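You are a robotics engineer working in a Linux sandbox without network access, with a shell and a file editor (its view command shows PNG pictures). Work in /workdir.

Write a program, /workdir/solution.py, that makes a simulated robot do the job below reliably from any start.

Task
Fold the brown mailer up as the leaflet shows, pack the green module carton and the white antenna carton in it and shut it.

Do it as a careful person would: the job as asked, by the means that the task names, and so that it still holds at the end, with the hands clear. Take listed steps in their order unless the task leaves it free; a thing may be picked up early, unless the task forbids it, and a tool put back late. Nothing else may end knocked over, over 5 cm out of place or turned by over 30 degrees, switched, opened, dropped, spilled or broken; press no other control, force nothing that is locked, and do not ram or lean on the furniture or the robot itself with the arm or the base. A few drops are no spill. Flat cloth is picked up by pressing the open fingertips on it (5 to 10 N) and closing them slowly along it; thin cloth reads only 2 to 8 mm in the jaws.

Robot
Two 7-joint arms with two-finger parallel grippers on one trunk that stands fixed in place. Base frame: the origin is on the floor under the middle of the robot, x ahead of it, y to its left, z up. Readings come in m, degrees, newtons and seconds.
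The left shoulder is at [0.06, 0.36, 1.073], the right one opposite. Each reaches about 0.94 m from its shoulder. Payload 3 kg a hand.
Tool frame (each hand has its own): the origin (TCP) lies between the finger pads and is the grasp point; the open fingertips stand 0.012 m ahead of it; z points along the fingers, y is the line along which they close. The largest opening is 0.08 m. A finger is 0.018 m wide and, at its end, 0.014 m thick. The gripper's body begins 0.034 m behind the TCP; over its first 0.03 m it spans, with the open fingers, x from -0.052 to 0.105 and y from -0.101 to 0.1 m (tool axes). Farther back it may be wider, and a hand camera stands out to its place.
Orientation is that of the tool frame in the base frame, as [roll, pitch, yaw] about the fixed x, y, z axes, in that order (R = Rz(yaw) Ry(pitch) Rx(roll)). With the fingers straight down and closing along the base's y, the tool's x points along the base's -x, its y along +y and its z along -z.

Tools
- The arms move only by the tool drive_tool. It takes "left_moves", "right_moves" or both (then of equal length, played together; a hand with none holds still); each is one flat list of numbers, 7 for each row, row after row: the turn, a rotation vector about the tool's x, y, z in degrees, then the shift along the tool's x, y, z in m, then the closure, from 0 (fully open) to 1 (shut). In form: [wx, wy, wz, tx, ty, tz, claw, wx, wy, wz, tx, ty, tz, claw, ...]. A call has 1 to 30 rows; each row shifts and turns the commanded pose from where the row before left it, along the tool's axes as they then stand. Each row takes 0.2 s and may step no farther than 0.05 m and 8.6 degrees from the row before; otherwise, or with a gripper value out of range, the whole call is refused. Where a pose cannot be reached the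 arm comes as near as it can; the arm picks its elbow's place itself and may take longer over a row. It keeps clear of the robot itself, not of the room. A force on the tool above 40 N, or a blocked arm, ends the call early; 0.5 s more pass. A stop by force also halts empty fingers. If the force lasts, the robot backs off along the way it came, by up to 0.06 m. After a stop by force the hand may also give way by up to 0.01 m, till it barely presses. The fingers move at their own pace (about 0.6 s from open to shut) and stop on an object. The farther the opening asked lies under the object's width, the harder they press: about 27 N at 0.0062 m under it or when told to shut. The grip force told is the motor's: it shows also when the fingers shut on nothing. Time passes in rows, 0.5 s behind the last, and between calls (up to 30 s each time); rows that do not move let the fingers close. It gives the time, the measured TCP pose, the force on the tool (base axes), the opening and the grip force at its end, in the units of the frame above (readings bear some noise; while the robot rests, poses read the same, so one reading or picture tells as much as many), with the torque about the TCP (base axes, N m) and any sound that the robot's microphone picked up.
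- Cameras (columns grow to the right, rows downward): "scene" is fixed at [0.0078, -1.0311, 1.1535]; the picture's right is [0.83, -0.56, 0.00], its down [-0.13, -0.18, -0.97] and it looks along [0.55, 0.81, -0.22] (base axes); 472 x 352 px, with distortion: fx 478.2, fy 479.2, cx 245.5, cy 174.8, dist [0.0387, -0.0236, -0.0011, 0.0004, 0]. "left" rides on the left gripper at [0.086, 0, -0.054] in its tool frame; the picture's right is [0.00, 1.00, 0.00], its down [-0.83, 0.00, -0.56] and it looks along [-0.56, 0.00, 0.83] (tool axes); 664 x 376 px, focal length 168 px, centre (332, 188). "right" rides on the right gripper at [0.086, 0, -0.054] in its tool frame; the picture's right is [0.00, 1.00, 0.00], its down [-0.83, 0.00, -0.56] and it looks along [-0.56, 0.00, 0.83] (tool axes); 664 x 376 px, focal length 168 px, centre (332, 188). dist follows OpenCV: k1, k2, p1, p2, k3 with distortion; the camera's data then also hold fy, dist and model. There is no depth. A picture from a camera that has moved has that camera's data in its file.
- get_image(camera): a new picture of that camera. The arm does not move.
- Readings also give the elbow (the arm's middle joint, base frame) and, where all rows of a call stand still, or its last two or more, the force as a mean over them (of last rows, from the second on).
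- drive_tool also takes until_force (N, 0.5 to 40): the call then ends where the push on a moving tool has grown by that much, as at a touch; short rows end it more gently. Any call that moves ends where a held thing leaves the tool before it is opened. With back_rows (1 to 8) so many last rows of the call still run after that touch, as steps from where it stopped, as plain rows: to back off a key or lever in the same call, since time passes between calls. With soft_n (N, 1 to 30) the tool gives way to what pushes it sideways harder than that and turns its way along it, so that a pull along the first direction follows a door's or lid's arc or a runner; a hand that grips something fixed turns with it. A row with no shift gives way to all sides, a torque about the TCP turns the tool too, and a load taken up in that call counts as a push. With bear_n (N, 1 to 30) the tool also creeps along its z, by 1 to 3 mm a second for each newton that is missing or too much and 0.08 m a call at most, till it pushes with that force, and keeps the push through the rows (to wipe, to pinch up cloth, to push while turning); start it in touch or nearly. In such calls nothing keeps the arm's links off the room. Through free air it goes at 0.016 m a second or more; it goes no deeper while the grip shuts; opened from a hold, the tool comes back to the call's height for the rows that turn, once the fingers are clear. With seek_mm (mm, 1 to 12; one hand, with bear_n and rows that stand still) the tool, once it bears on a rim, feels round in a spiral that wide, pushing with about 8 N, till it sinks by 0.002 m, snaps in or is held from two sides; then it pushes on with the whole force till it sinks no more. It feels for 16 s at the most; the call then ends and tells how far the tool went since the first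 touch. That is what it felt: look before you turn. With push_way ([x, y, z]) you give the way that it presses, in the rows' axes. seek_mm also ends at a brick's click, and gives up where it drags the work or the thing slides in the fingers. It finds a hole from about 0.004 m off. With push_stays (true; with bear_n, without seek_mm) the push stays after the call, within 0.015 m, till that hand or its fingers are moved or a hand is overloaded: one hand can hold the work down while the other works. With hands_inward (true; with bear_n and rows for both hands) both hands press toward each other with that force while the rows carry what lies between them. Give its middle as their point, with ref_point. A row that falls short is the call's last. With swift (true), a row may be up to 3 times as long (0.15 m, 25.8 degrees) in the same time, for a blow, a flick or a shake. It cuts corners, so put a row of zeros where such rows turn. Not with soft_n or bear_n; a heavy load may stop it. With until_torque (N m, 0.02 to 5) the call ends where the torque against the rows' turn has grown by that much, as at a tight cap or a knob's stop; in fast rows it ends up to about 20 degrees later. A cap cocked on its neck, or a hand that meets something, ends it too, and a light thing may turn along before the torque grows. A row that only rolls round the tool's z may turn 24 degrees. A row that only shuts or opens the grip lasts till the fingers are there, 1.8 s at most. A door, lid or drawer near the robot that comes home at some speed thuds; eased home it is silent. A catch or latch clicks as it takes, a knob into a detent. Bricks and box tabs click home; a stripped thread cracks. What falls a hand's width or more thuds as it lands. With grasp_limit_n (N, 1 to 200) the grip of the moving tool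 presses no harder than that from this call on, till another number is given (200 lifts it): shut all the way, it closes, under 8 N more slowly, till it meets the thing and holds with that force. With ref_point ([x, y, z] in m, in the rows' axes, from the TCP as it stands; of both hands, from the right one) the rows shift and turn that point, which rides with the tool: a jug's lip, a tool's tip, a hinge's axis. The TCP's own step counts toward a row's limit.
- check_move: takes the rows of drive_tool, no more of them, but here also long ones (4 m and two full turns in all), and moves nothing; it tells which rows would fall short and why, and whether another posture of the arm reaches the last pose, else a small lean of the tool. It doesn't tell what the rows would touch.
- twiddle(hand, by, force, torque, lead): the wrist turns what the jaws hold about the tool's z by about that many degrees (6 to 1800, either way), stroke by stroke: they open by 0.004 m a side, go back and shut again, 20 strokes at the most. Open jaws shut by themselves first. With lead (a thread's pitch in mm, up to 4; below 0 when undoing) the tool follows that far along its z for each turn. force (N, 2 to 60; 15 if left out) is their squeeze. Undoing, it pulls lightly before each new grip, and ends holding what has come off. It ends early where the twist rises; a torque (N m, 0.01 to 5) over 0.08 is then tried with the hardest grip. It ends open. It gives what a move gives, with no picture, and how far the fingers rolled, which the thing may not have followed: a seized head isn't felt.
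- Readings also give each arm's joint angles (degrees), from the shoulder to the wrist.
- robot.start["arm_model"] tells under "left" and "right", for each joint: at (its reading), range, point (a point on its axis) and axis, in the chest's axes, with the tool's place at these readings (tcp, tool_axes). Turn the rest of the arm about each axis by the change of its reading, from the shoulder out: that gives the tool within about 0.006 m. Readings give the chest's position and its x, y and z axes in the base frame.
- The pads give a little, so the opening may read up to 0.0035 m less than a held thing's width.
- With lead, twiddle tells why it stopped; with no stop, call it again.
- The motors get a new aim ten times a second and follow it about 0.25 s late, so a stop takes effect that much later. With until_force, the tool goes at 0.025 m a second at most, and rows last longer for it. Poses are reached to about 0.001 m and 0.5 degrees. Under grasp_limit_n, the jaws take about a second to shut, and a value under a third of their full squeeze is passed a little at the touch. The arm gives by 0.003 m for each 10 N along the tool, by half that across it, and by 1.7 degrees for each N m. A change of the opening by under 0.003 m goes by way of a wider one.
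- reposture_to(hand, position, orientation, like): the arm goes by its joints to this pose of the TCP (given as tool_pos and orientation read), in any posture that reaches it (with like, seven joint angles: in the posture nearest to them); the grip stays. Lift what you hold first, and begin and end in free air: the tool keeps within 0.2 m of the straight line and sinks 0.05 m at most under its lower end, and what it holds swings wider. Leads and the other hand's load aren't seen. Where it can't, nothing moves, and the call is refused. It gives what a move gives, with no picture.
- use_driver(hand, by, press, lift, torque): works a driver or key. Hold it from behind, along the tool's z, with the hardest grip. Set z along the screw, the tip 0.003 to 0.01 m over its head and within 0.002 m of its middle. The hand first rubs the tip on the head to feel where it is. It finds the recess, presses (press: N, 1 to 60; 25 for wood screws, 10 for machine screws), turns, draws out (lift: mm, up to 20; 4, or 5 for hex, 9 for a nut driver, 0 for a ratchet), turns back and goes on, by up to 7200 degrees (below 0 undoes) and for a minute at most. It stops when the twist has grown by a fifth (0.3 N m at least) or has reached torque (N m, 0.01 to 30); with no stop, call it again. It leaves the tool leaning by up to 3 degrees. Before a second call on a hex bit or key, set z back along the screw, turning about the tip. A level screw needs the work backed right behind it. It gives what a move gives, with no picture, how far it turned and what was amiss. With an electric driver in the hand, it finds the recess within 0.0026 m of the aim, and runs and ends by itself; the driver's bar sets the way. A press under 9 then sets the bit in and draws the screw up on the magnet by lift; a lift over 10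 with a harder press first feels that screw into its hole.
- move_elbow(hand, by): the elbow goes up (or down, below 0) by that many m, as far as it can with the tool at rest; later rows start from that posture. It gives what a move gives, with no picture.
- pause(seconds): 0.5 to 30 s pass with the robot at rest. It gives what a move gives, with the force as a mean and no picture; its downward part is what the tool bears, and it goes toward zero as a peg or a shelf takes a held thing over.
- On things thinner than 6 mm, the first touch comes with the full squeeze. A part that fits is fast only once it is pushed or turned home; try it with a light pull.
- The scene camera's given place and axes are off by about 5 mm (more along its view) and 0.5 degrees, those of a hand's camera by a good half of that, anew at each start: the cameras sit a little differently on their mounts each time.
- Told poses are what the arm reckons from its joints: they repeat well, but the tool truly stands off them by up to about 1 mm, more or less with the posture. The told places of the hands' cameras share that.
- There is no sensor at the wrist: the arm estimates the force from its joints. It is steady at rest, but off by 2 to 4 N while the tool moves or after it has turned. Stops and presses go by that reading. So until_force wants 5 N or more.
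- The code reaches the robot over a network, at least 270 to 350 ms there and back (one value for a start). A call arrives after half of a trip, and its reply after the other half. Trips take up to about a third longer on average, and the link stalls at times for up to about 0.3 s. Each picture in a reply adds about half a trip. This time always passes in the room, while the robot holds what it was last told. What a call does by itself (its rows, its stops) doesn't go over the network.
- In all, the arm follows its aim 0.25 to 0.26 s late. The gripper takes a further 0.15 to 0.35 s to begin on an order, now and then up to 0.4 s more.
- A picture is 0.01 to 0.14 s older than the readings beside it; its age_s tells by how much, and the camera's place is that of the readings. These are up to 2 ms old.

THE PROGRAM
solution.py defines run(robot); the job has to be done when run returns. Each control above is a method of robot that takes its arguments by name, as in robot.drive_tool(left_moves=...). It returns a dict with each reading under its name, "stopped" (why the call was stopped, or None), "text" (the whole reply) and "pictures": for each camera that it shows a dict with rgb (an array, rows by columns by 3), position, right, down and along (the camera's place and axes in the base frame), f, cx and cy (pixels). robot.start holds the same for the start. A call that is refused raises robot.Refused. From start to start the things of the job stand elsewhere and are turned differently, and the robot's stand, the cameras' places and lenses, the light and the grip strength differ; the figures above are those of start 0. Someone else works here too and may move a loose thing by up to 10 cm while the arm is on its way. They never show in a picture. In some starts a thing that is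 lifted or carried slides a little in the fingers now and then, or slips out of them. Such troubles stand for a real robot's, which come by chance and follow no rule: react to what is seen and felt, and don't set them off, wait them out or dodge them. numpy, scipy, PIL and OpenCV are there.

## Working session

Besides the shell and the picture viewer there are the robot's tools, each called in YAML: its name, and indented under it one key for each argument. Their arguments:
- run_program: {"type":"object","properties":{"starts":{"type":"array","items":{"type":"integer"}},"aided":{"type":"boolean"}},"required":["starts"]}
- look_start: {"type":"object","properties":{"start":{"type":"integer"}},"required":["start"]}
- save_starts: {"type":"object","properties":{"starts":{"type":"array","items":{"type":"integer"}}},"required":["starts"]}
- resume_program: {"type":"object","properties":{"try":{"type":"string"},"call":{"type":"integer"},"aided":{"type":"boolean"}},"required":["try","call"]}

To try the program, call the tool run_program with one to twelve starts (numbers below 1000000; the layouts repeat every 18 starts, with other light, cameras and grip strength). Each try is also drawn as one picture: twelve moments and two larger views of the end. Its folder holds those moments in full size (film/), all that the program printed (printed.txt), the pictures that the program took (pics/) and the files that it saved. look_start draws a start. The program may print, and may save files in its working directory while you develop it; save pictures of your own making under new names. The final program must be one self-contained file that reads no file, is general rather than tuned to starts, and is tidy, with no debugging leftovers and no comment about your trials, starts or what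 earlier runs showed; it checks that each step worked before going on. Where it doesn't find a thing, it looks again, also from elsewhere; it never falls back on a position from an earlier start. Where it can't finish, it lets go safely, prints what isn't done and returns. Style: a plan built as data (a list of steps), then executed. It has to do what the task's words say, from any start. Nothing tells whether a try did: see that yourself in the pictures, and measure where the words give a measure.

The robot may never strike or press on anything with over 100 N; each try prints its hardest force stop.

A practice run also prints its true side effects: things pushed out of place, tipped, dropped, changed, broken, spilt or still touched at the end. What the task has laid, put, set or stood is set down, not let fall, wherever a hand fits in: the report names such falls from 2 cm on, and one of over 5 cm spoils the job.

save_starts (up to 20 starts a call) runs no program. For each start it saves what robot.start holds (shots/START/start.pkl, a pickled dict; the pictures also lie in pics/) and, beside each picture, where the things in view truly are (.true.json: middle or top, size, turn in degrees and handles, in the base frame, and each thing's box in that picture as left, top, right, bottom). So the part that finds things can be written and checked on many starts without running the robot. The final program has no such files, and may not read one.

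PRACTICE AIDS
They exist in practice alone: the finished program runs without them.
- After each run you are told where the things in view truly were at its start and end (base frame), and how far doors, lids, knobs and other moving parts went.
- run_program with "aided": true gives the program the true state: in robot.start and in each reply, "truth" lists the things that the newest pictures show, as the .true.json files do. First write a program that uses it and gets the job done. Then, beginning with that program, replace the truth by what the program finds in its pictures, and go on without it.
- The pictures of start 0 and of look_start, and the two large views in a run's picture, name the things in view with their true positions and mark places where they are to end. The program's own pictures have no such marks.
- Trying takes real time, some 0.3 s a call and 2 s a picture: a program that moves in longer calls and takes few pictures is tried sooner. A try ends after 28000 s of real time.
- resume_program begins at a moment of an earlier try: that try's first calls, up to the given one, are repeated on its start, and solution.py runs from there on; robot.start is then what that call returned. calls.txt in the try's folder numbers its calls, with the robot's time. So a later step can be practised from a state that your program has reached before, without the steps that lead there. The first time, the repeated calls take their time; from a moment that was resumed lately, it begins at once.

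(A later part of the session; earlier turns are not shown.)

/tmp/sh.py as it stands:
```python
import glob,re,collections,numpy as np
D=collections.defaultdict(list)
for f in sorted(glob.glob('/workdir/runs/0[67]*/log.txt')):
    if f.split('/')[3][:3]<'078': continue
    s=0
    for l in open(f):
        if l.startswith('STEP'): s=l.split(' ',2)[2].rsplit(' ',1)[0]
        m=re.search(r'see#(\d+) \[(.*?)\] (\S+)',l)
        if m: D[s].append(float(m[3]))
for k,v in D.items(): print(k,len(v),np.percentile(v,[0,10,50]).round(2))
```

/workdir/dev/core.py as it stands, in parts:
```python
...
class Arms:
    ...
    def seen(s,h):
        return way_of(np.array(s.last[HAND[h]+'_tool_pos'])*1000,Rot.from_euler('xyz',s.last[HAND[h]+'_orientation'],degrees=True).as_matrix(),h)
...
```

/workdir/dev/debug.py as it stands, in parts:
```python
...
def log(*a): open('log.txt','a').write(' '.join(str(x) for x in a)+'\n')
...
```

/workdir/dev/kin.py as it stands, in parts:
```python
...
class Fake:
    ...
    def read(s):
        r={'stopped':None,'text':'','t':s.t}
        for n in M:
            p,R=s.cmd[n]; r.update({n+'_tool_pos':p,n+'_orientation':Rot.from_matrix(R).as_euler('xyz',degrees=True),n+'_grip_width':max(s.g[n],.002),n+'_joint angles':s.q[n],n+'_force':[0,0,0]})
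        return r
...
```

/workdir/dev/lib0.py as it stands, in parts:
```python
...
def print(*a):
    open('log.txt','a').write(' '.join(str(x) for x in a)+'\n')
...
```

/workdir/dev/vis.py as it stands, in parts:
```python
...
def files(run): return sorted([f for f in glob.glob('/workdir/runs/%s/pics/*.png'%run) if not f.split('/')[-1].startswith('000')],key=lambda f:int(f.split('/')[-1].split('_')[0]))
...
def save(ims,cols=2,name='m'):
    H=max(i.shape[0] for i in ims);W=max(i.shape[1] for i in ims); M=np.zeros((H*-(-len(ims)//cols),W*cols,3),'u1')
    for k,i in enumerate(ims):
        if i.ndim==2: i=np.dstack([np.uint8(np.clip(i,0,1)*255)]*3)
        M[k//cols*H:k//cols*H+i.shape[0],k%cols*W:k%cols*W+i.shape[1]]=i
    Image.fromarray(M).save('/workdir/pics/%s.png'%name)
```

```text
truly, parts that move: brown mailer right inner wall turns from 90 (shut) to 0 (open) degrees: 0 at the start, 0 to 101.6 on the way, 89.7 at the end; brown mailer right wall top turns from 90 (shut) to 0 (open) degrees: 0 at the start, -0.5 to 98.9 on the way, 89.6 at the end; brown mailer right front ear turns from 90 (shut) to 0 (open) degrees: -0 at the start, -48.3 to 172 on the way, 89.5 at the end; brown mailer right outer wall turns from 90 (shut) to 0 (open) degrees: 0 at the start, -0.2 to 90.7 on the way, 89.6 at the end; brown mailer right back ear turns from 90 (shut) to 0 (open) degrees: 0 at the start, -41.7 to 172 on the way, 89.5 at the end; brown mailer left inner wall turns from 90 (shut) to 0 (open) degrees: 0 at the start, 0 to 110.8 on the way, 89.6 at the end; brown mailer left wall top turns from 90 (shut) to 0 (open) degrees: 0 at the start, -0.5 to 98.8 on the way, 89.7 at the end; brown mailer front wall turns from 90 (shut) to 0 (open) degrees: 0 at the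 start, -3.7 to 153.3 on the way, 89.2 at the end
The mailer is folded, packed and shut.

start 3011: the program ran to its end; ended at 958 s after 456 calls; force stops 0; side effects: none; picture: runs/078_start3011/film.png
truly, at the start (base frame, m): brown mailer middle [0.501, -0.032, 0.741], turned -55.0 degrees; green module carton middle [0.547, 0.277, 0.749], turned 129.0 degrees; brown mailer inside top [0.504, -0.029, 0.743], turned -55.0 degrees; white antenna carton middle [0.629, -0.326, 0.749], turned -32.0 degrees; brown mailer right front ear middle [0.497, -0.184, 0.741], turned to -0.0 degrees (shut 90.0, open 0.0); brown mailer right inner wall middle [0.616, -0.194, 0.741], turned to 0.0 degrees (shut 90.0, open 0.0); brown mailer right wall top middle [0.596, -0.166, 0.741], turned to 0.0 degrees (shut 90.0, open 0.0); brown mailer right outer wall middle [0.576, -0.137, 0.741], turned to 0.0 degrees (shut 90.0, open 0.0); brown mailer right back ear middle [0.646, -0.078, 0.741], turned to 0.0 degrees (shut 90.0, open 0.0); brown mailer front wall middle [0.425, -0.085, 0.741], turned to 0.0 degrees (shut 90.0, open 0.0); brown mailer left lid wing middle [0.588, 0.166, 0.741], turned to 0.0 degrees (shut 90.0, open 0.0); brown mailer left back ear middle [0.504, 0.121, 0.741], turned to 0.0 degrees (shut 90.0, open 0.0); brown mailer back wall middle [0.577, 0.022, 0.741], turned to -0.0 degrees (shut 90.0, open 0.0); brown mailer lid middle [0.651, 0.075, 0.741], turned to -0.0 degrees (shut 90.0, open 0.0); brown mailer right lid wing middle [0.716, -0.014, 0.741], turned to 0.0 degrees (shut 90.0, open 0.0); blue test plug middle [0.609, 0.405, 0.746], turned 90.0 degrees
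truly, at the end (base frame, m): brown mailer middle [0.47, -0.023, 0.741], turned -89.0 degrees; blue test plug middle [0.609, 0.405, 0.746], turned 90.0 degrees; blue test plug middle [0.609, 0.445, 0.746], turned 90.0 degrees; brown mailer right wall top middle [0.473, -0.118, 0.805], turned to 89.1 degrees (shut 90.0, open 0.0); grey test plug middle [0.609, 0.465, 0.746], turned 90.0 degrees; brown mailer right outer wall middle [0.473, -0.122, 0.773], turned to 89.6 degrees (shut 90.0, open 0.0); brown mailer right inner wall middle [0.473, -0.114, 0.774], turned to 90.2 degrees (shut 90.0, open 0.0); grey test plug middle [0.609, 0.505, 0.746], turned 90.0 degrees; blue test lead middle [0.73, 0.425, 0.743]; brown mailer left wall top middle [0.468, 0.072, 0.805], turned to 90.1 degrees (shut 90.0, open 0.0); black test plug middle [0.609, 0.525, 0.746], turned 90.0 degrees; brown mailer left outer wall middle [0.468, 0.075, 0.773], turned to 89.6 degrees (shut 90.0, open 0.0); brown mailer left inner wall middle [0.468, 0.068, 0.773], turned to 89.3 degrees (shut 90.0, open 0.0); grey test lead middle [0.73, 0.485, 0.743]; brown mailer lid middle [0.471, -0.023, 0.802], turned to 91.0 degrees (shut 90.0, open 0.0); black test plug middle [0.609, 0.565, 0.746], turned 90.0 degrees
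truly, parts that move: brown mailer right front ear turns from 90 (shut) to 0 (open) degrees: -0 at the start, -51.5 to 172 on the way, 89.5 at the end; brown mailer right inner wall turns from 90 (shut) to 0 (open) degrees: 0 at the start, -0.1 to 109.6 on the way, 90.2 at the end; brown mailer right wall top turns from 90 (shut) to 0 (open) degrees: 0 at the start, -0.5 to 98.8 on the way, 89.1 at the end; brown mailer right outer wall turns from 90 (shut) to 0 (open) degrees: 0 at the start, 0 to 90.6 on the way, 89.6 at the end; brown mailer right back ear turns from 90 (shut) to 0 (open) degrees: 0 at the start, -37.8 to 172 on the way, 89.6 at the end; brown mailer front wall turns from 90 (shut) to 0 (open) degrees: 0 at the start, 0 to 154.2 on the way, 89.1 at the end; brown mailer left lid wing turns from 90 (shut) to 0 (open) degrees: 0 at the start, -1.5 to 172 on the way, 99.3 at the end; brown mailer left back ear turns from 90 (shut) to 0 (open) degrees: 0 at the start, -37.8 to 171.9 on the way, 89.6 at the end
Trouble in 'make room': stopped in row 3 (left hand): the held thing left the tool; the commanded pose is now the measured one
The mailer is folded, packed and shut.
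```

```bash
cd /workdir && python3 dev/s.py 078 | sed -E 's/among#[0-9]+ True [0-9]+ \[[^]]*\]//g'; sed -i "s/<'066'/<'078'/" /tmp/sh.py; python3 /tmp/sh.py
```

```text
== 078_start2029 last 23 993.0 13:53 
 [S13] #18 g3 0.74 e10 [S16] #24 g3 0.77 e8  [S17]  [S19] #35 rlw=82/98 [S20] #37 llw=111/99 [S21] #39 l=100/85 [S22] #41 l=100/90
== 078_start3000 last 23 1060.3 13:53 
 [S2] stop@124.1 stop@146.8 [S15] #29 l=-8/0 [S16]  [S17]  [S19] #41 rlw=82/97 [S20] #43 l=-9/-1 [S21] #44 llw=90/98
== 078_start3002 last 23 1063.0 13:53 
 [S1] #2 g3 0.77 e75 [S3] #9 g3 0.84 e74 [S13] #20 g3 0.77 e58 [S16] #26 g3 0.83 e73  [S17]  [S20] #38 rlw=90/98 #39 llw=107/98 [S21] #41 l=100/85 [S22] #43 l=100/91
== 078_start3003 last 23 975.6 13:53 
 [S16]  [S17]  [S19] #34 rlw=86/98 [S20] #36 llw=109/97 [S22] #40 l=99/91
== 078_start3004 last 23 1062.5 13:53 
 [S10] 
  FAIL the panel stands at 7 degrees')
 [S10] 
  FAIL the panel stands at 4 degrees')
 [S14] #26 l=-8/0 [S16]  [S17]  [S19] #39 rlw=82/97 [S20] #40 l=-9/-1 #41 llw=114/98 [S22] #45 l=99/90
== 078_start3005 last 4 329.6 13:53 
 [S1] #2 g3 0.65 e60 [S3] #7 g3 0.62 e49 [S5] stop@191.9 
  FAIL stopped in row 3 (left hand): the force on the tool passed its limit at 40 N
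 [S4] 
  FAIL right hand out of reach, approached as far as the arm can: row 8 (row 8: the arm would meet the other arm; short by 0.025 m and 2.0 degr
 [S1] #13 g3 0.63 e52 [S3] #15 g3 0.62 e57 [S4] 
  FAIL right hand out of reach, approached as far as the arm can: row 8 (row 8: the arm would meet the other arm; short by 0.015 m and 2.0 degr
 [S1] #19 g3 0.58 e46 [S3] #21 g3 0.61 e53 [S4] 
  FAIL right hand out of reach, approached as far as the arm can: row 8 (row 8: the arm would meet the other arm; short by 0.021 m and 2.0 degr
 [S1] #25 g3 0.58 e49 [S3] #27 g3 0.58 e26 [S4] 
  FAIL right hand out of reach, approached as far as the arm can: row 8 (row 8: the arm would meet the other arm; short by 0.013 m and 1.0 degr

== 078_start3006 last 23 984.4 13:53 
 [S16] #23 g3 0.57 e89  [S17] #29 w1 0.00 e0 
  FAIL the white carton is not under the hand')
 [S17]  [S19] #37 rlw=113/96 [S20] #39 l=-9/-1 llw=109/97 [S22] #42 l=100/85 #43 l=99/90
== 078_start3007 last 14 870.8 13:53 
 [S10] #15 0.49 [S11] #16 0.46 [S14] stop@534.0 
  FAIL stopped in row 7 (right hand): the force on the tool passed its limit at 40 N
 [S14] 
  FAIL the tabs have not clicked home')
 [S14] stop@791.6 
  FAIL stopped in row 2 (right hand): the force on the tool passed its limit at 40 N
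 [S14] stop@842.5 
  FAIL stopped in row 5 (right hand): the force on the tool passed its limit at 47 N
 #27 rwt=63/29 riw=28/64 [S14] stop@900.6 
  FAIL stopped in row 6 (right hand): the force on the tool passed its limit at 41 N

== 078_start3008 last 23 977.6 13:53 
 [S15] stop@604.4 [S16]  [S17]  [S19] #34 rlw=79/96 [S20] #36 llw=108/97 [S21] #38 l=100/86 [S22] #40 l=100/90
== 078_start3009 last 23 1102.9 13:53 
 [S2] stop@75.0 [S14] stop@527.4 
  FAIL stopped in row 9 (right hand): the force on the tool passed its limit at 40 N
 #24 rwt=62/39 riw=28/52 [S15] #27 l=-8/0 stop@722.5 [S16] #32 0.49  [S17]  [S19] #40 rlw=79/96 [S20] #42 llw=109/95 [S21] #44 l=101/85 [S22] #46 l=101/91
== 078_start3010 last 23 978.0 13:53 
 [S0] #0 g7 0.67 e1 [S14] stop@490.5 [S16] #24 g1 0.00 e0 #25 g1 0.73 e0  [S17]  [S19] #35 rlw=119/99 [S21] #38 llw=90/99 [S22] #41 l=99/91
== 078_start3011 last 23 957.9 13:53 
 [S1] stop@45.2 
  FAIL stopped in row 3 (left hand): the held thing left the tool; the commanded pose is now the measured one')
 [S16]  [S17]  [S19] #36 l=-8/0 rlw=122/97 [S20] #38 l=-9/-1 llw=107/99 [S21] #40 l=100/85 [S22] #42 l=101/91
lay the blank square 36 [0.69 0.72 0.81]
raise the front wall 19 [0.61 0.62 0.77]
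raise the back wall 12 [0.63 0.66 0.68]
fold the back wall 11 [0.57 0.69 0.74]
fold the front wall 11 [0.63 0.68 0.73]
fold the right back ear 11 [0.64 0.68 0.72]
fold the right front ear 11 [0.62 0.64 0.72]
fold the left back ear 17 [0.49 0.55 0.61]
fold the left front ear 11 [0.46 0.56 0.59]
set the back wall upright 11 [0.76 0.76 0.85]
lock the right side wall 31 [0.56 0.64 0.76]
lock the left side wall 20 [0.56 0.63 0.72]
pack the green module carton 10 [0.49 0.59 0.72]
pack the white antenna carton 11 [0.5  0.53 0.6 ]
fold the tuck flap 20 [0.51 0.62 0.75]
fold the right wing 10 [0.77 0.78 0.8 ]
fold the left wing 20 [0.62 0.74 0.78]
shut the lid 20 [0.56 0.68 0.77]
press the lid home 20 [0.79 0.81 0.86]
make room 1 [0.94 0.94 0.94]
```

```bash
cd /workdir && awk '/^STEP 5/{p=1} /^STEP 1 /&&p{exit} p' runs/078_start3005/log.txt | cut -c1-210; echo; awk '/^STEP 5/{p=1} /^STEP 6/{exit} p' runs/078_start3003/log.txt | head -12 | cut -c1-210
```

```text
STEP 5 raise the back wall 149.4
153.3 L -60 93 70 -180 -21 21 0 | 
154.7 L -60 93 17 -180 -21 21 0 err [-0.2 -1.3 -0.1] | 
157.3 L -60 93 0 -180 -21 21 0 err [-0.  -0.6  7.5] | 
164.2 R 58 22 158 90 0 0 0 err [-0.2 -2.3  1.7] w2.5 | box=(504,17,798,0,66) bw=66 fw=26
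166.4 R 58 58 164 90 0 0 0 err [-0.8 -0.7  4.6] w2.5 | box=(522,16,803,0,84) bw=84 fw=9
169.5 R 58 -30 124 90 0 0 0 w2.5 | box=(480,17,780,0,38) bw=38 fw=51
171.2 L -60 93 24 -180 -21 21 0 | 
172.8 L -200 93 69 -180 -21 21 0 | 
177.3 L -284 93 170 -89 -20 0 80 | 
179.9 R 58 -61 48 90 0 0 0 w2.5 | box=(464,16,742,-1,1) bw=33 fw=87
181.6 R 58 -61 43 90 0 0 0 err [ 0.5 -0.3  4.5] w2.5 | fw=89
183.5 L -190 0 50 -90 -22 0 66 | 
184.9 L -190 0 14 -90 -22 0 66 | 
187.4 L -190 0 -2 -90 -22 0 66 err [0.3 0.4 7.4] | 
190.3 R 58 -61 43 90 0 0 46 err [ 0.2 -0.9  4.3] | fw=68
191.9 R 58 -61 88 90 0 0 46 err [-0.4 -1.2 -6.2] | fw=50 stopped in row 3 (left hand): the force on the tool passed its limit at 40 N (the readings are from 
FAIL Trouble('stopped in row 3 (left hand): the force on the tool passed its limit at 40 N (the readings are from after the stop); the commanded pose is now the measured one') [[9, 24, 12, 143, 69, 17, -139], [
   snap 26 
194.5 R 58 -62 81 90 0 0 46 | 
195.9 R 57 -62 126 90 0 0 46 | 
198.7 R 316 104 170 91 20 0 80 | 
200.6 reposture 1 [ 0.5  0.2 -0.5 -0.2 -0.3  0. ] [1, 6, 1, 136, 31, 41, -112]
202.0 L -190 0 21 -90 -22 0 66 err [-0.2  0.5 -1.3] | 
204.4 L -284 93 170 -89 -20 0 80 | 
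   see#10 [463.2  16.7  -1.2] 0.69 fw=50/? bw=31/? | 
STEP 4 raise the front wall 207.8
211.8 L 66 20 50 -180 -14 29 0 | 
   see#11 [463.3  16.5  -1.3] 0.63 | 
214.9 L 66 20 19 -180 -14 29 0 err [-0.2  1.4 -0.5] | box=(466,16,755,-1,12) bw=26
217.4 L 66 20 4 -180 -14 29 0 err [0.  0.4 4.4] | box=(464,16,741,-1,0) bw=8
220.2 R 58 -98 110 90 0 -27 36 err [46.8 36.8 11.3  0.2  3.7  5.1] w40.7 | 
FAIL Trouble('right hand out of reach, approached as far as the arm can: row 8 (row 8: the arm would meet the other arm; short by 0.025 m and 2.0 degrees)') [[20, 46, 19, 103, 18, 51, -160], [17, 3, 15, 154, -7
   snap 35 
223.1 R 105 -61 121 90 4 -22 36 | 
224.1 R 105 -61 121 90 4 -22 36 | 
225.8 R 108 -78 163 90 4 -22 36 | 
228.4 R 314 104 170 91 20 0 80 | 
230.6 reposture 1 [ 0.1  0.2  0.1 -0.3  0.1 -0.2] [2, 6, 0, 135, 31, 42, -112]
232.0 L 66 20 23 -180 -14 29 0 err [ 0.  -0.3 -4. ] | bw=13
236.8 L -286 90 170 -89 -20 0 80 err [ 0.1  0.5 -5.1] | 
   see#12 [463.2  16.7  -1.2] 0.74 fw=50/? | 

STEP 5 raise the back wall 143.6
147.4 L -60 94 70 -180 -21 21 0 | 
148.8 L -60 94 17 -180 -21 21 0 | 
151.4 L -60 94 0 -180 -21 21 0 err [-0.4 -0.4  9. ] 30N | 
158.2 R 58 22 158 90 0 0 0 err [ 0.3 -1.3  2.7] w2.4 | box=(512,0,798,-1,67) bw=66 fw=26 low=2
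160.4 R 58 58 164 90 0 0 0 err [ 0.1 -0.8  4.8] w2.6 | box=(530,-1,803,-1,84) bw=84 fw=8
163.4 R 58 -30 124 90 0 0 0 w2.4 | box=(488,0,780,-1,39) bw=38 fw=51 low=0
165.0 L -60 94 24 -180 -21 21 0 | 
166.6 L -200 94 69 -180 -21 21 0 | 
171.0 L -301 81 170 -88 -20 -1 80 | 
173.6 R 58 -61 48 90 0 0 0 w2.4 | box=(472,1,742,-2,1) bw=33 fw=88
175.2 R 58 -61 43 90 0 0 0 err [-0.4  0.6  4.3] w2.4 | 
```

```bash
cd /workdir && cat > dev/fl.py <<'E'
# montage of the three snapshots after the n-th FAIL of a run: fl.py RUN n [n...]
import sys,re
exec(open('/workdir/dev/vis.py').read())
run=sys.argv[1]; L=open('/workdir/runs/%s/log.txt'%run).read(); N=[int(x) for x in re.findall(r'FAIL.*\n +snap (\d+)',L)]; fs=files(run)
save([np.array(Image.open(f).convert('RGB')) for n in sys.argv[2:] for f in fs[N[int(n)]-3:N[int(n)]]],3)
E
python3 dev/fl.py 078_start3005 0 1
```

```text
(no output)
```

View /workdir/pics/m.png

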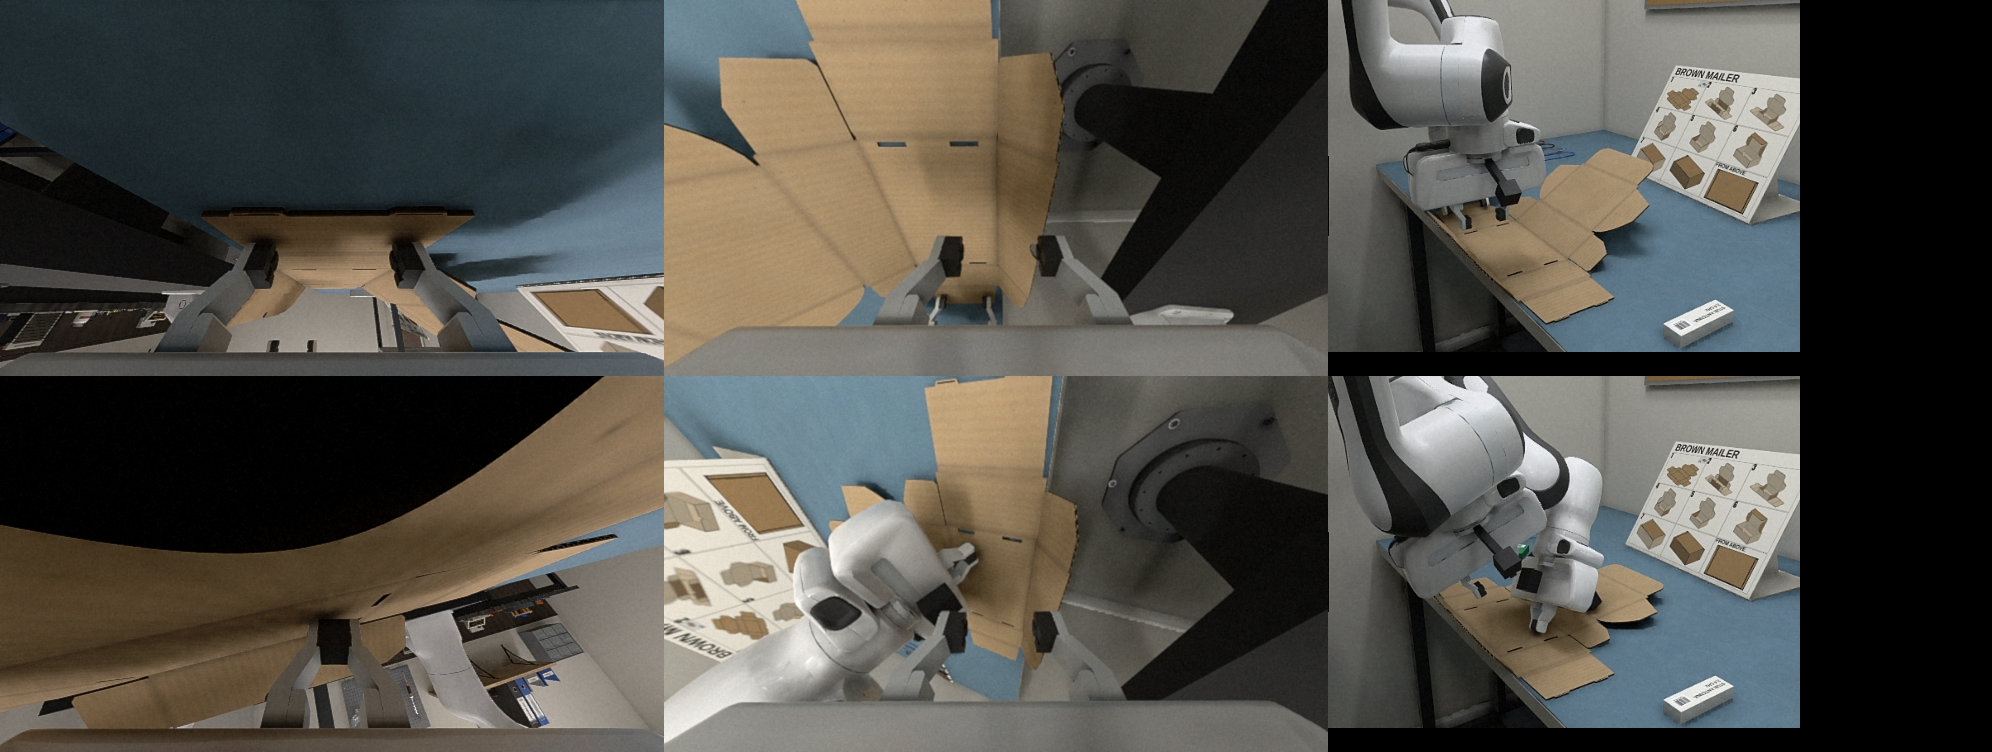

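```bash
cd /workdir && grep -E '^STEP 1[0-3]|see#1[3-8]' runs/078_start3007/log.txt | cut -c1-170; awk '/^STEP 14/{p++} p==1' runs/078_start3007/log.txt | cut -c1-200; awk '/^STEP 14/{p++} p==2' runs/078_start3007/log.txt | head -34| cut -c1-170;  python3 dev/fl.py 078_start3007 0 1
```

```text
   see#13 [433.5   3.5   1.6] 0.76 ERR [ 1.3  1.7 -0.2] bw=71/71 rbe=88/? | 
   see#14 [433.    3.5   1.5] 0.62 ERR [ 0.8  1.8 -0.2] fw=75/76 rfe=88/? | 
STEP 10 fold the left back ear 390.2
   see#15 [433.2   2.    1.6] 0.49 bw=69/69 rfe=90/97 rbe=90/96 lbe=99/96 | 
STEP 11 fold the left front ear 438.6
   see#16 [433.1   1.8   1.5] 0.46 fw=74/74 rfe=90/97 rbe=90/96 lfe=99/? lbe=90/96 | 
STEP 12 set the back wall upright 471.2
   see#17 [432.6   1.9   1.6] 0.87 bw=88/? rbe=90/96 lbe=90/96 | 
STEP 13 keep the room clear 489.0
STEP 14 lock the right side wall 492.7
494.9 L -210 -61 110 -90 -30 0 30 | 
496.9 L -50 -69 85 -90 -30 0 60 | 
   see#20 [432.2   2.1   1.8] 0.81 rfe=90/97 rbe=90/96 lfe=90/97 lbe=90/96 | 
500.3 L -50 -70 45 -90 -30 0 60 | 
501.6 L -50 -61 45 -90 -30 0 30 | fw=78
503.0 L -50 -61 45 -90 -30 0 0 w2.7 | fw=90
504.5 L -50 -61 40 -90 -30 0 0 err [0.6 0.  5.4] w3.0 | 
506.4 R 247 0 110 90 24 0 0 | 
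508.3 R 247 0 8 90 24 0 0 err [-1.3 -0.6  0.8] | 
511.4 L -50 -31 93 -83 -31 23 0 w2.7 | box=(438,3,768,2,25) bw=81
513.3 R 227 0 8 90 24 0 0 err [ 1.3  0.8 -0. ] | 
516.5 L -50 -59 51 -89 -30 3 0 w3.0 | box=(433,3,744,2,3) bw=79 riw=3 row=6 rwt=3
518.9 L -50 -61 40 -90 -30 0 0 err [-0.4  0.6  5.3] w3.0 | box=(433,3,742,2,0)
525.3 R 113 0 116 0 12 0 0 | riw=5 row=84 rwt=6
528.1 R 78 0 96 0 0 0 0 | riw=14 row=91 rwt=34
531.9 R 81 0 62 0 0 0 50 err [1.4 0.5 1.2] | bw=84 rbe=118 rfe=105 riw=19 rwt=78
534.0 R 89 0 25 0 0 0 24 err [-13.1   2.6  30.    0.2   1.7  -0.4] w41.0 | rbe=99 rfe=124 riw=74 rwt=39 stopped in row 7 (right hand): the force on the tool passed its limit at 40 N (the readings are 
FAIL Trouble('stopped in row 7 (right hand): the force on the tool passed its limit at 40 N (the readings are from after the stop); the commanded pose is now the measured one' [[23, 19, 23, 144, 106, 
   snap 56 rbe=97 rfe=112 rfe=99 riw=54 riw=56 row=88 row=91 rwt=54 rwt=59
537.0 R 76 3 55 0 2 0 24 err [ 3.5  1.5 -1.3] w27.0 | box=(434,7,741,3,0) rfe=105 riw=64 rwt=64
538.6 R 76 3 55 0 2 0 30 err [ 2.2  1.  -1.1] w31.3 | rfe=109 riw=58
540.5 R 77 2 100 0 2 0 30 | box=(434,2,744,2,2) low=2 rfe=97 riw=37 row=59 rwt=44
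545.1 R 306 118 170 88 20 -1 80 err [-1.5  0.9  0.3] | riw=27 row=40
547.2 L -51 -61 45 -90 -30 0 46 | box=(433,2,741,2,0)
548.7 L -73 -61 84 -90 -30 0 46 | 
551.9 L -294 137 170 -92 -20 1 80 | rwt=31
   see#21 [434.6   2.8   2.2] 0.84 rbe=90/96 row=41/40 rwt=36/30 lbe=90/96 | 
STEP 14 lock the right side wall 555.8
557.9 L -210 -62 110 -90 -30 0 30 | 
559.9 L -50 -69 85 -90 -30 0 60 | 
   see#22 [433.7   2.4   2.2] 0.79 fw=96/89 rfe=90/97 rbe=90/96 lfe=90/97 lbe=90/96 | 
563.5 L -50 -70 45 -90 -30 0 60 | 
565.2 L -50 -62 45 -90 -30 0 30 | 
566.7 L -50 -62 45 -90 -30 0 0 w2.7 | bw=82
568.1 L -50 -62 40 -90 -30 0 0 err [-0.4 -0.   5.1] w3.0 | 
570.6 R 247 0 110 90 24 0 0 err [ 0.1  1.4 -0.1] | 
572.5 R 247 0 8 90 24 0 0 | 
575.6 L -50 -31 93 -83 -31 23 0 w3.0 | box=(440,2,768,2,25) bw=79
578.5 R 227 0 8 90 24 0 0 | 
581.6 L -50 -59 51 -89 -30 3 0 w2.7 | box=(433,2,745,2,3)
583.9 L -50 -62 40 -90 -30 0 0 err [-0.   0.1  5. ] w3.0 | box=(433,1,742,2,0)
590.4 R 113 0 116 0 12 0 0 | low=0 riw=30 row=46 rwt=34
593.1 R 78 0 96 0 0 0 0 | 
597.0 R 81 0 62 0 0 0 50 err [ 0.2 -1.2 -0.6] | row=40
599.9 R 89 0 25 0 0 0 24 | riw=50 row=6 rwt=56
601.0 L -50 -62 43 -90 -30 0 0 err [0.2 0.2 1.8] w3.0 | 
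602.0 R 89 0 25 0 0 0 25 | 
604.9 R 95 0 30 0 0 0 3 | rbe=90 rfe=90 riw=44 rwt=50
606.5 R 95 0 30 0 0 0 8 | row=8
607.6 R 95 0 26 0 0 0 8 | riw=46 row=4 rwt=52
610.4 R 95 0 14 0 0 0 8 err [-0.8 -0.5  3.8 -0.  -1.3 -0.5] | riw=63 row=0 rwt=42
612.1 R 95 0 12 0 0 0 8 err [-0.9 -0.5  5.1 -0.  -1.5 -0.5] | riw=68 rwt=38
613.8 R 95 0 10 0 0 0 8 err [-1.2 -0.4  5.5 -0.2 -1.8 -0.6] | riw=76 rwt=31
615.5 R 95 0 8 0 0 0 8 err [-1.1 -0.3  6.7 -0.2 -1.9 -0.6] | riw=85 rwt=22
618.2 R 95 0 8 0 0 0 12 err [-1.  -0.6  9.  -0.2 -2.8 -0.6] | riw=60 rwt=46
620.1 R 95 0 26 0 0 0 12 | riw=52 row=4 rwt=43
623.0 R 95 0 14 0 0 0 12 err [-0.7 -0.4  3.5  0.1 -1.4 -0.5] | riw=69 row=0 rwt=34
624.7 R 95 0 12 0 0 0 12 err [-0.8 -0.3  4.4  0.  -1.7 -0.5] | riw=76 rwt=28
626.4 R 95 0 10 0 0 0 12 err [-0.9  0.   5.2  0.  -1.9 -0.5] | riw=82 rwt=22
628.1 R 95 0 8 0 0 0 12 err [-1.1  0.   6.4 -0.1 -2.1 -0.5] | riw=89 rwt=16
630.0 R 89 0 25 0 0 0 25 | riw=58 row=5 rwt=42
```

```bash
cd /workdir && awk '/^STEP 14/{p++} p==1' runs/078_start3009/log.txt | sed -n '9,24p'| cut -c1-280; echo;  awk '/^STEP 14/{p++} /^STEP 15/{exit} p==1' runs/078_start3003/log.txt | sed -n '9,28p'| cut -c1-200
```

```text
500.0 R 247 0 110 90 24 0 0 | 
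501.8 R 247 0 8 90 24 0 0 | 
504.9 L -50 -31 93 -83 -31 23 0 w2.9 | box=(475,20,768,-1,25) bw=79
506.6 R 227 0 8 90 24 0 0 err [1.3 0.8 0. ] | 
509.7 L -50 -59 51 -89 -30 3 0 w2.9 | box=(471,21,745,0,3) riw=3 row=6 rwt=3
511.9 L -50 -61 40 -90 -30 0 0 err [-0.8  0.8  4.6] w2.9 | box=(470,21,742,0,0)
518.3 R 113 0 115 0 12 0 0 | riw=5 row=84 rwt=6
520.9 R 78 0 96 0 0 0 0 | riw=13 row=91 rwt=34
524.7 R 81 0 62 0 0 0 50 err [1.4 0.5 2.2] | bw=82 rbe=115 rfe=105 riw=21 rwt=75
527.4 R 89 0 25 0 0 0 24 err [-10.6   4.2  22.8   0.5   1.5  -0.9] w39.2 | box=(472,21,745,0,2) low=2 rbe=89 rfe=95 riw=80 row=88 rwt=52 stopped in row 9 (right hand): the force on the tool passed its limit at 40 N (the readings are from
FAIL Trouble('stopped in row 9 (right hand): the force on the tool passed its limit at 40 N (the readings are from after the stop); the commanded pose is now the measured one' [[16, 20, 23, 143, 89, 16, -140], [34, 23, 2, 136, 0, 20, 36]]
   snap 67 riw=78
530.3 R 79 4 48 0 2 -1 24 err [2.5 0.2 0.7] w26.2 | box=(471,23,744,0,1) rbe=94 rfe=100 riw=84 row=91 rwt=60
531.8 R 79 4 48 0 2 -1 30 err [ 0.3 -0.5  1.3] w31.7 | rfe=98 riw=79 rwt=57
534.5 R 80 3 93 0 2 -1 30 L -52 -60 46 -90 -30 0 0 w2.9 | bw=80 riw=53 row=51 rwt=40
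534.5 R 80 3 93 0 2 -1 30 | 

478.8 R 247 0 110 90 24 0 0 | 
480.7 R 247 0 8 90 24 0 0 | 
483.7 L -50 -31 93 -83 -31 23 0 w2.9 | box=(483,1,768,-1,25) bw=81
485.5 R 227 0 8 90 24 0 0 err [1.6 1.1 0.2] | box=(483,3,768,-1,25)
488.6 L -50 -59 51 -89 -30 3 0 w2.9 | box=(477,2,745,0,3) riw=3 row=6 rwt=4
490.8 L -50 -61 40 -90 -30 0 0 err [-0.6  1.2  4.5] w2.9 | box=(477,2,742,0,0)
497.2 R 113 0 115 0 12 0 0 | riw=5 row=84
499.8 R 78 0 96 0 0 0 0 | riw=13 row=91 rwt=34
503.6 R 81 0 62 0 0 0 50 | bw=85 rwt=83
506.4 R 89 0 25 0 0 0 24 err [-1.3  0.5  2.3] | rbe=92 rfe=92 riw=60 rwt=99
507.4 L -50 -61 43 -90 -30 0 0 err [-0.3  1.   1.4] w2.9 | 
509.2 R 89 0 25 0 0 0 25 | rbe=90 rfe=90 riw=63 row=89
512.0 R 95 0 30 0 0 0 3 w9.2 | box=(477,0,742,-1,0) riw=109 rwt=71
513.0 R 95 0 30 0 0 0 8 w9.2 | 
514.0 R 95 0 26 0 0 0 8 err [1.2 0.9 1.7] w9.2 | 
516.8 R 95 0 14 0 0 0 8 err [0.7 2.1 7.4] w9.5 | riw=99 rwt=81 heard: click, click
518.4 R 95 0 12 0 0 0 8 err [0.7 2.4 8.7] w9.5 | 
520.0 R 95 0 10 0 0 0 8 err [ 0.6  2.4 10.6] w9.5 | 
521.6 R 95 0 8 0 0 0 8 err [ 0.5  2.6 12.5] w9.5 27N | 
523.9 R 95 0 8 0 0 0 12 err [ 0.6  2.9 12.8] | riw=97
```

View /workdir/pics/m.png

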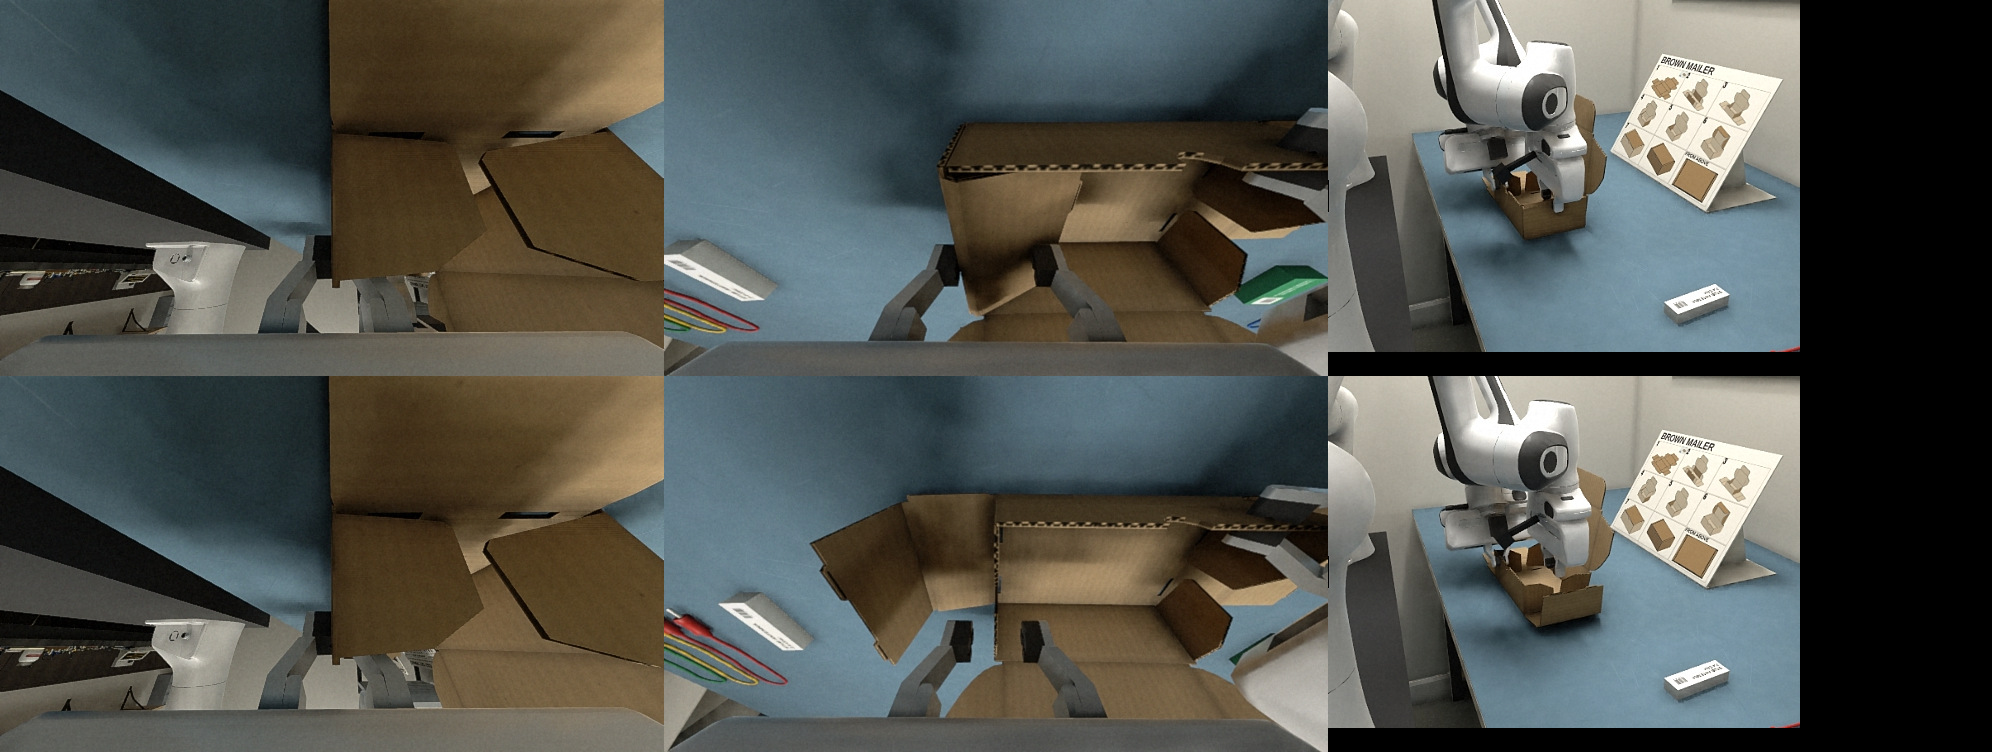

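```bash
cd /workdir; cat > dev/side.py <<'E'
# state around the first roll of each side wall: side.py from-run
import glob,re,sys
for f in sorted(glob.glob('/workdir/runs/*/log.txt')):
    if f.split('/')[3][:3]<sys.argv[1]: continue
    st={};o=[];seen=set()
    for l in open(f):
        for k,v in re.findall(r'(\w+)=(-?\d+)(?![/\d])',l.split('|')[-1]): st[k]=int(v)
        m=re.match(r'\S+ ([RL]) -?(78 -?0 96|81 -?0 62|89 -?0 25) \S+ \S+ \S+ (\d+)(?: err \[(.*?)\])?',l)
        if m and (m[1],m[2][:2]) not in seen:
            seen.add((m[1],m[2][:2])); s=m[1].lower()
            o.append(('| '+m[1] if m[2][:2]=='78' else '>')+' %s,%s,%s'%(st.get('bw'),st.get(s+'be'),st.get(s+'fe'))+(' z%d'%float(m[4].split()[2]) if m[4] and m[2][:2]=='89' else '')+(' STOP' if 'stopped' in l else ''))
    if o: print(f.split('/')[3].replace('_start',':'),*o)
E
python3 dev/side.py 074
```

```text
074:40 | R 81,97,97 > 85,97,97 > 85,90,93 z1 | L 85,97,97 > 85,97,97 > 85,90,93
074:41 | R 80,97,97 > 85,97,97 > 85,91,90 z1 | L 85,97,97 > 85,97,97 > 85,90,93
074:42 | R 81,97,97 > 86,97,97 > 86,90,92 z1 | L 86,97,97 > 86,97,97 > 86,90,93
074:43 | R 81,97,97 > 86,99,97 > 86,90,90 z2 | L 86,97,98 > 86,97,98 > 86,92,93 z1
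074:44 | R 81,97,97 > 85,97,97 > 85,90,93 | L 85,96,97 > 85,96,97 > 85,90,90 z0
074:45 | R 81,96,97 > 85,98,97 > 85,90,91 z1 | L 85,97,97 > 85,97,97 > 85,92,93
074:46 | R 80,97,98 > 84,114,98 > 84,89,90 | L 84,97,97 > 86,97,97 > 86,91,93
074:47 | R 81,97,97 > 85,108,103 > 85,90,91 z1 | L 85,96,97 > 87,96,97 > 87,92,93 z2
074:48 | R 79,96,97 > 84,98,97 > 86,90,93 z0 | L 86,98,97 > 86,98,97 > 86,91,90 z1
074:49 | R 81,96,97 > 85,98,97 > 85,90,91 | L 85,96,97 > 85,96,97 > 85,90,90
074:50 | R 79,97,97 > 84,99,100 > 86,90,91 z1 | L 86,96,97 > 86,96,97 > 86,92,93 z4
074:51 | R 79,97,97 > 84,99,97 > 86,90,93 z1 | L 86,97,97 > 86,97,97 > 88,92,93 z2
078:2029 | R 80,97,97 > 84,97,99 > 86,90,93 z2 | L 86,97,97 > 86,97,97 > 86,92,93 z1
078:3000 | R 81,97,97 > 84,116,101 > 84,89,90 | L 84,97,97 > 86,97,97 > 86,90,92
078:3002 | R 81,97,97 > 85,97,97 > 85,90,91 z1 | L 85,97,97 > 85,97,97 > 85,92,93 z1
078:3003 | R 81,97,97 > 85,97,97 > 85,92,92 z2 | L 85,96,97 > 88,96,97 > 88,92,93 z1
078:3004 | R 80,97,97 > 84,113,100 > 84,89,90 | L 84,103,97 > 87,103,97 > 87,92,93 z2
078:3006 | R 81,97,97 > 86,97,99 > 86,92,93 z2 | L 86,96,97 > 86,96,97 > 86,90,93
078:3007 | R 79,97,97 > 84,118,105 > 84,99,124 z30 STOP
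078:3008 | R 81,97,97 > 85,97,97 > 85,90,93 z1 | L 85,96,97 > 85,96,97 > 85,92,93 z1
078:3009 | R 79,97,97 > 82,115,105 > 82,89,95 z22 STOP | L 84,96,97 > 84,96,97 > 86,90,90
078:3010 | R 79,97,97 > 84,101,101 > 86,90,93 z1 | L 86,96,97 > 86,96,97 > 86,91,93 z1
078:3011 | R 80,96,97 > 84,99,97 > 86,90,92 z1 | L 86,96,97 > 86,96,97 > 86,92,93 z1
```

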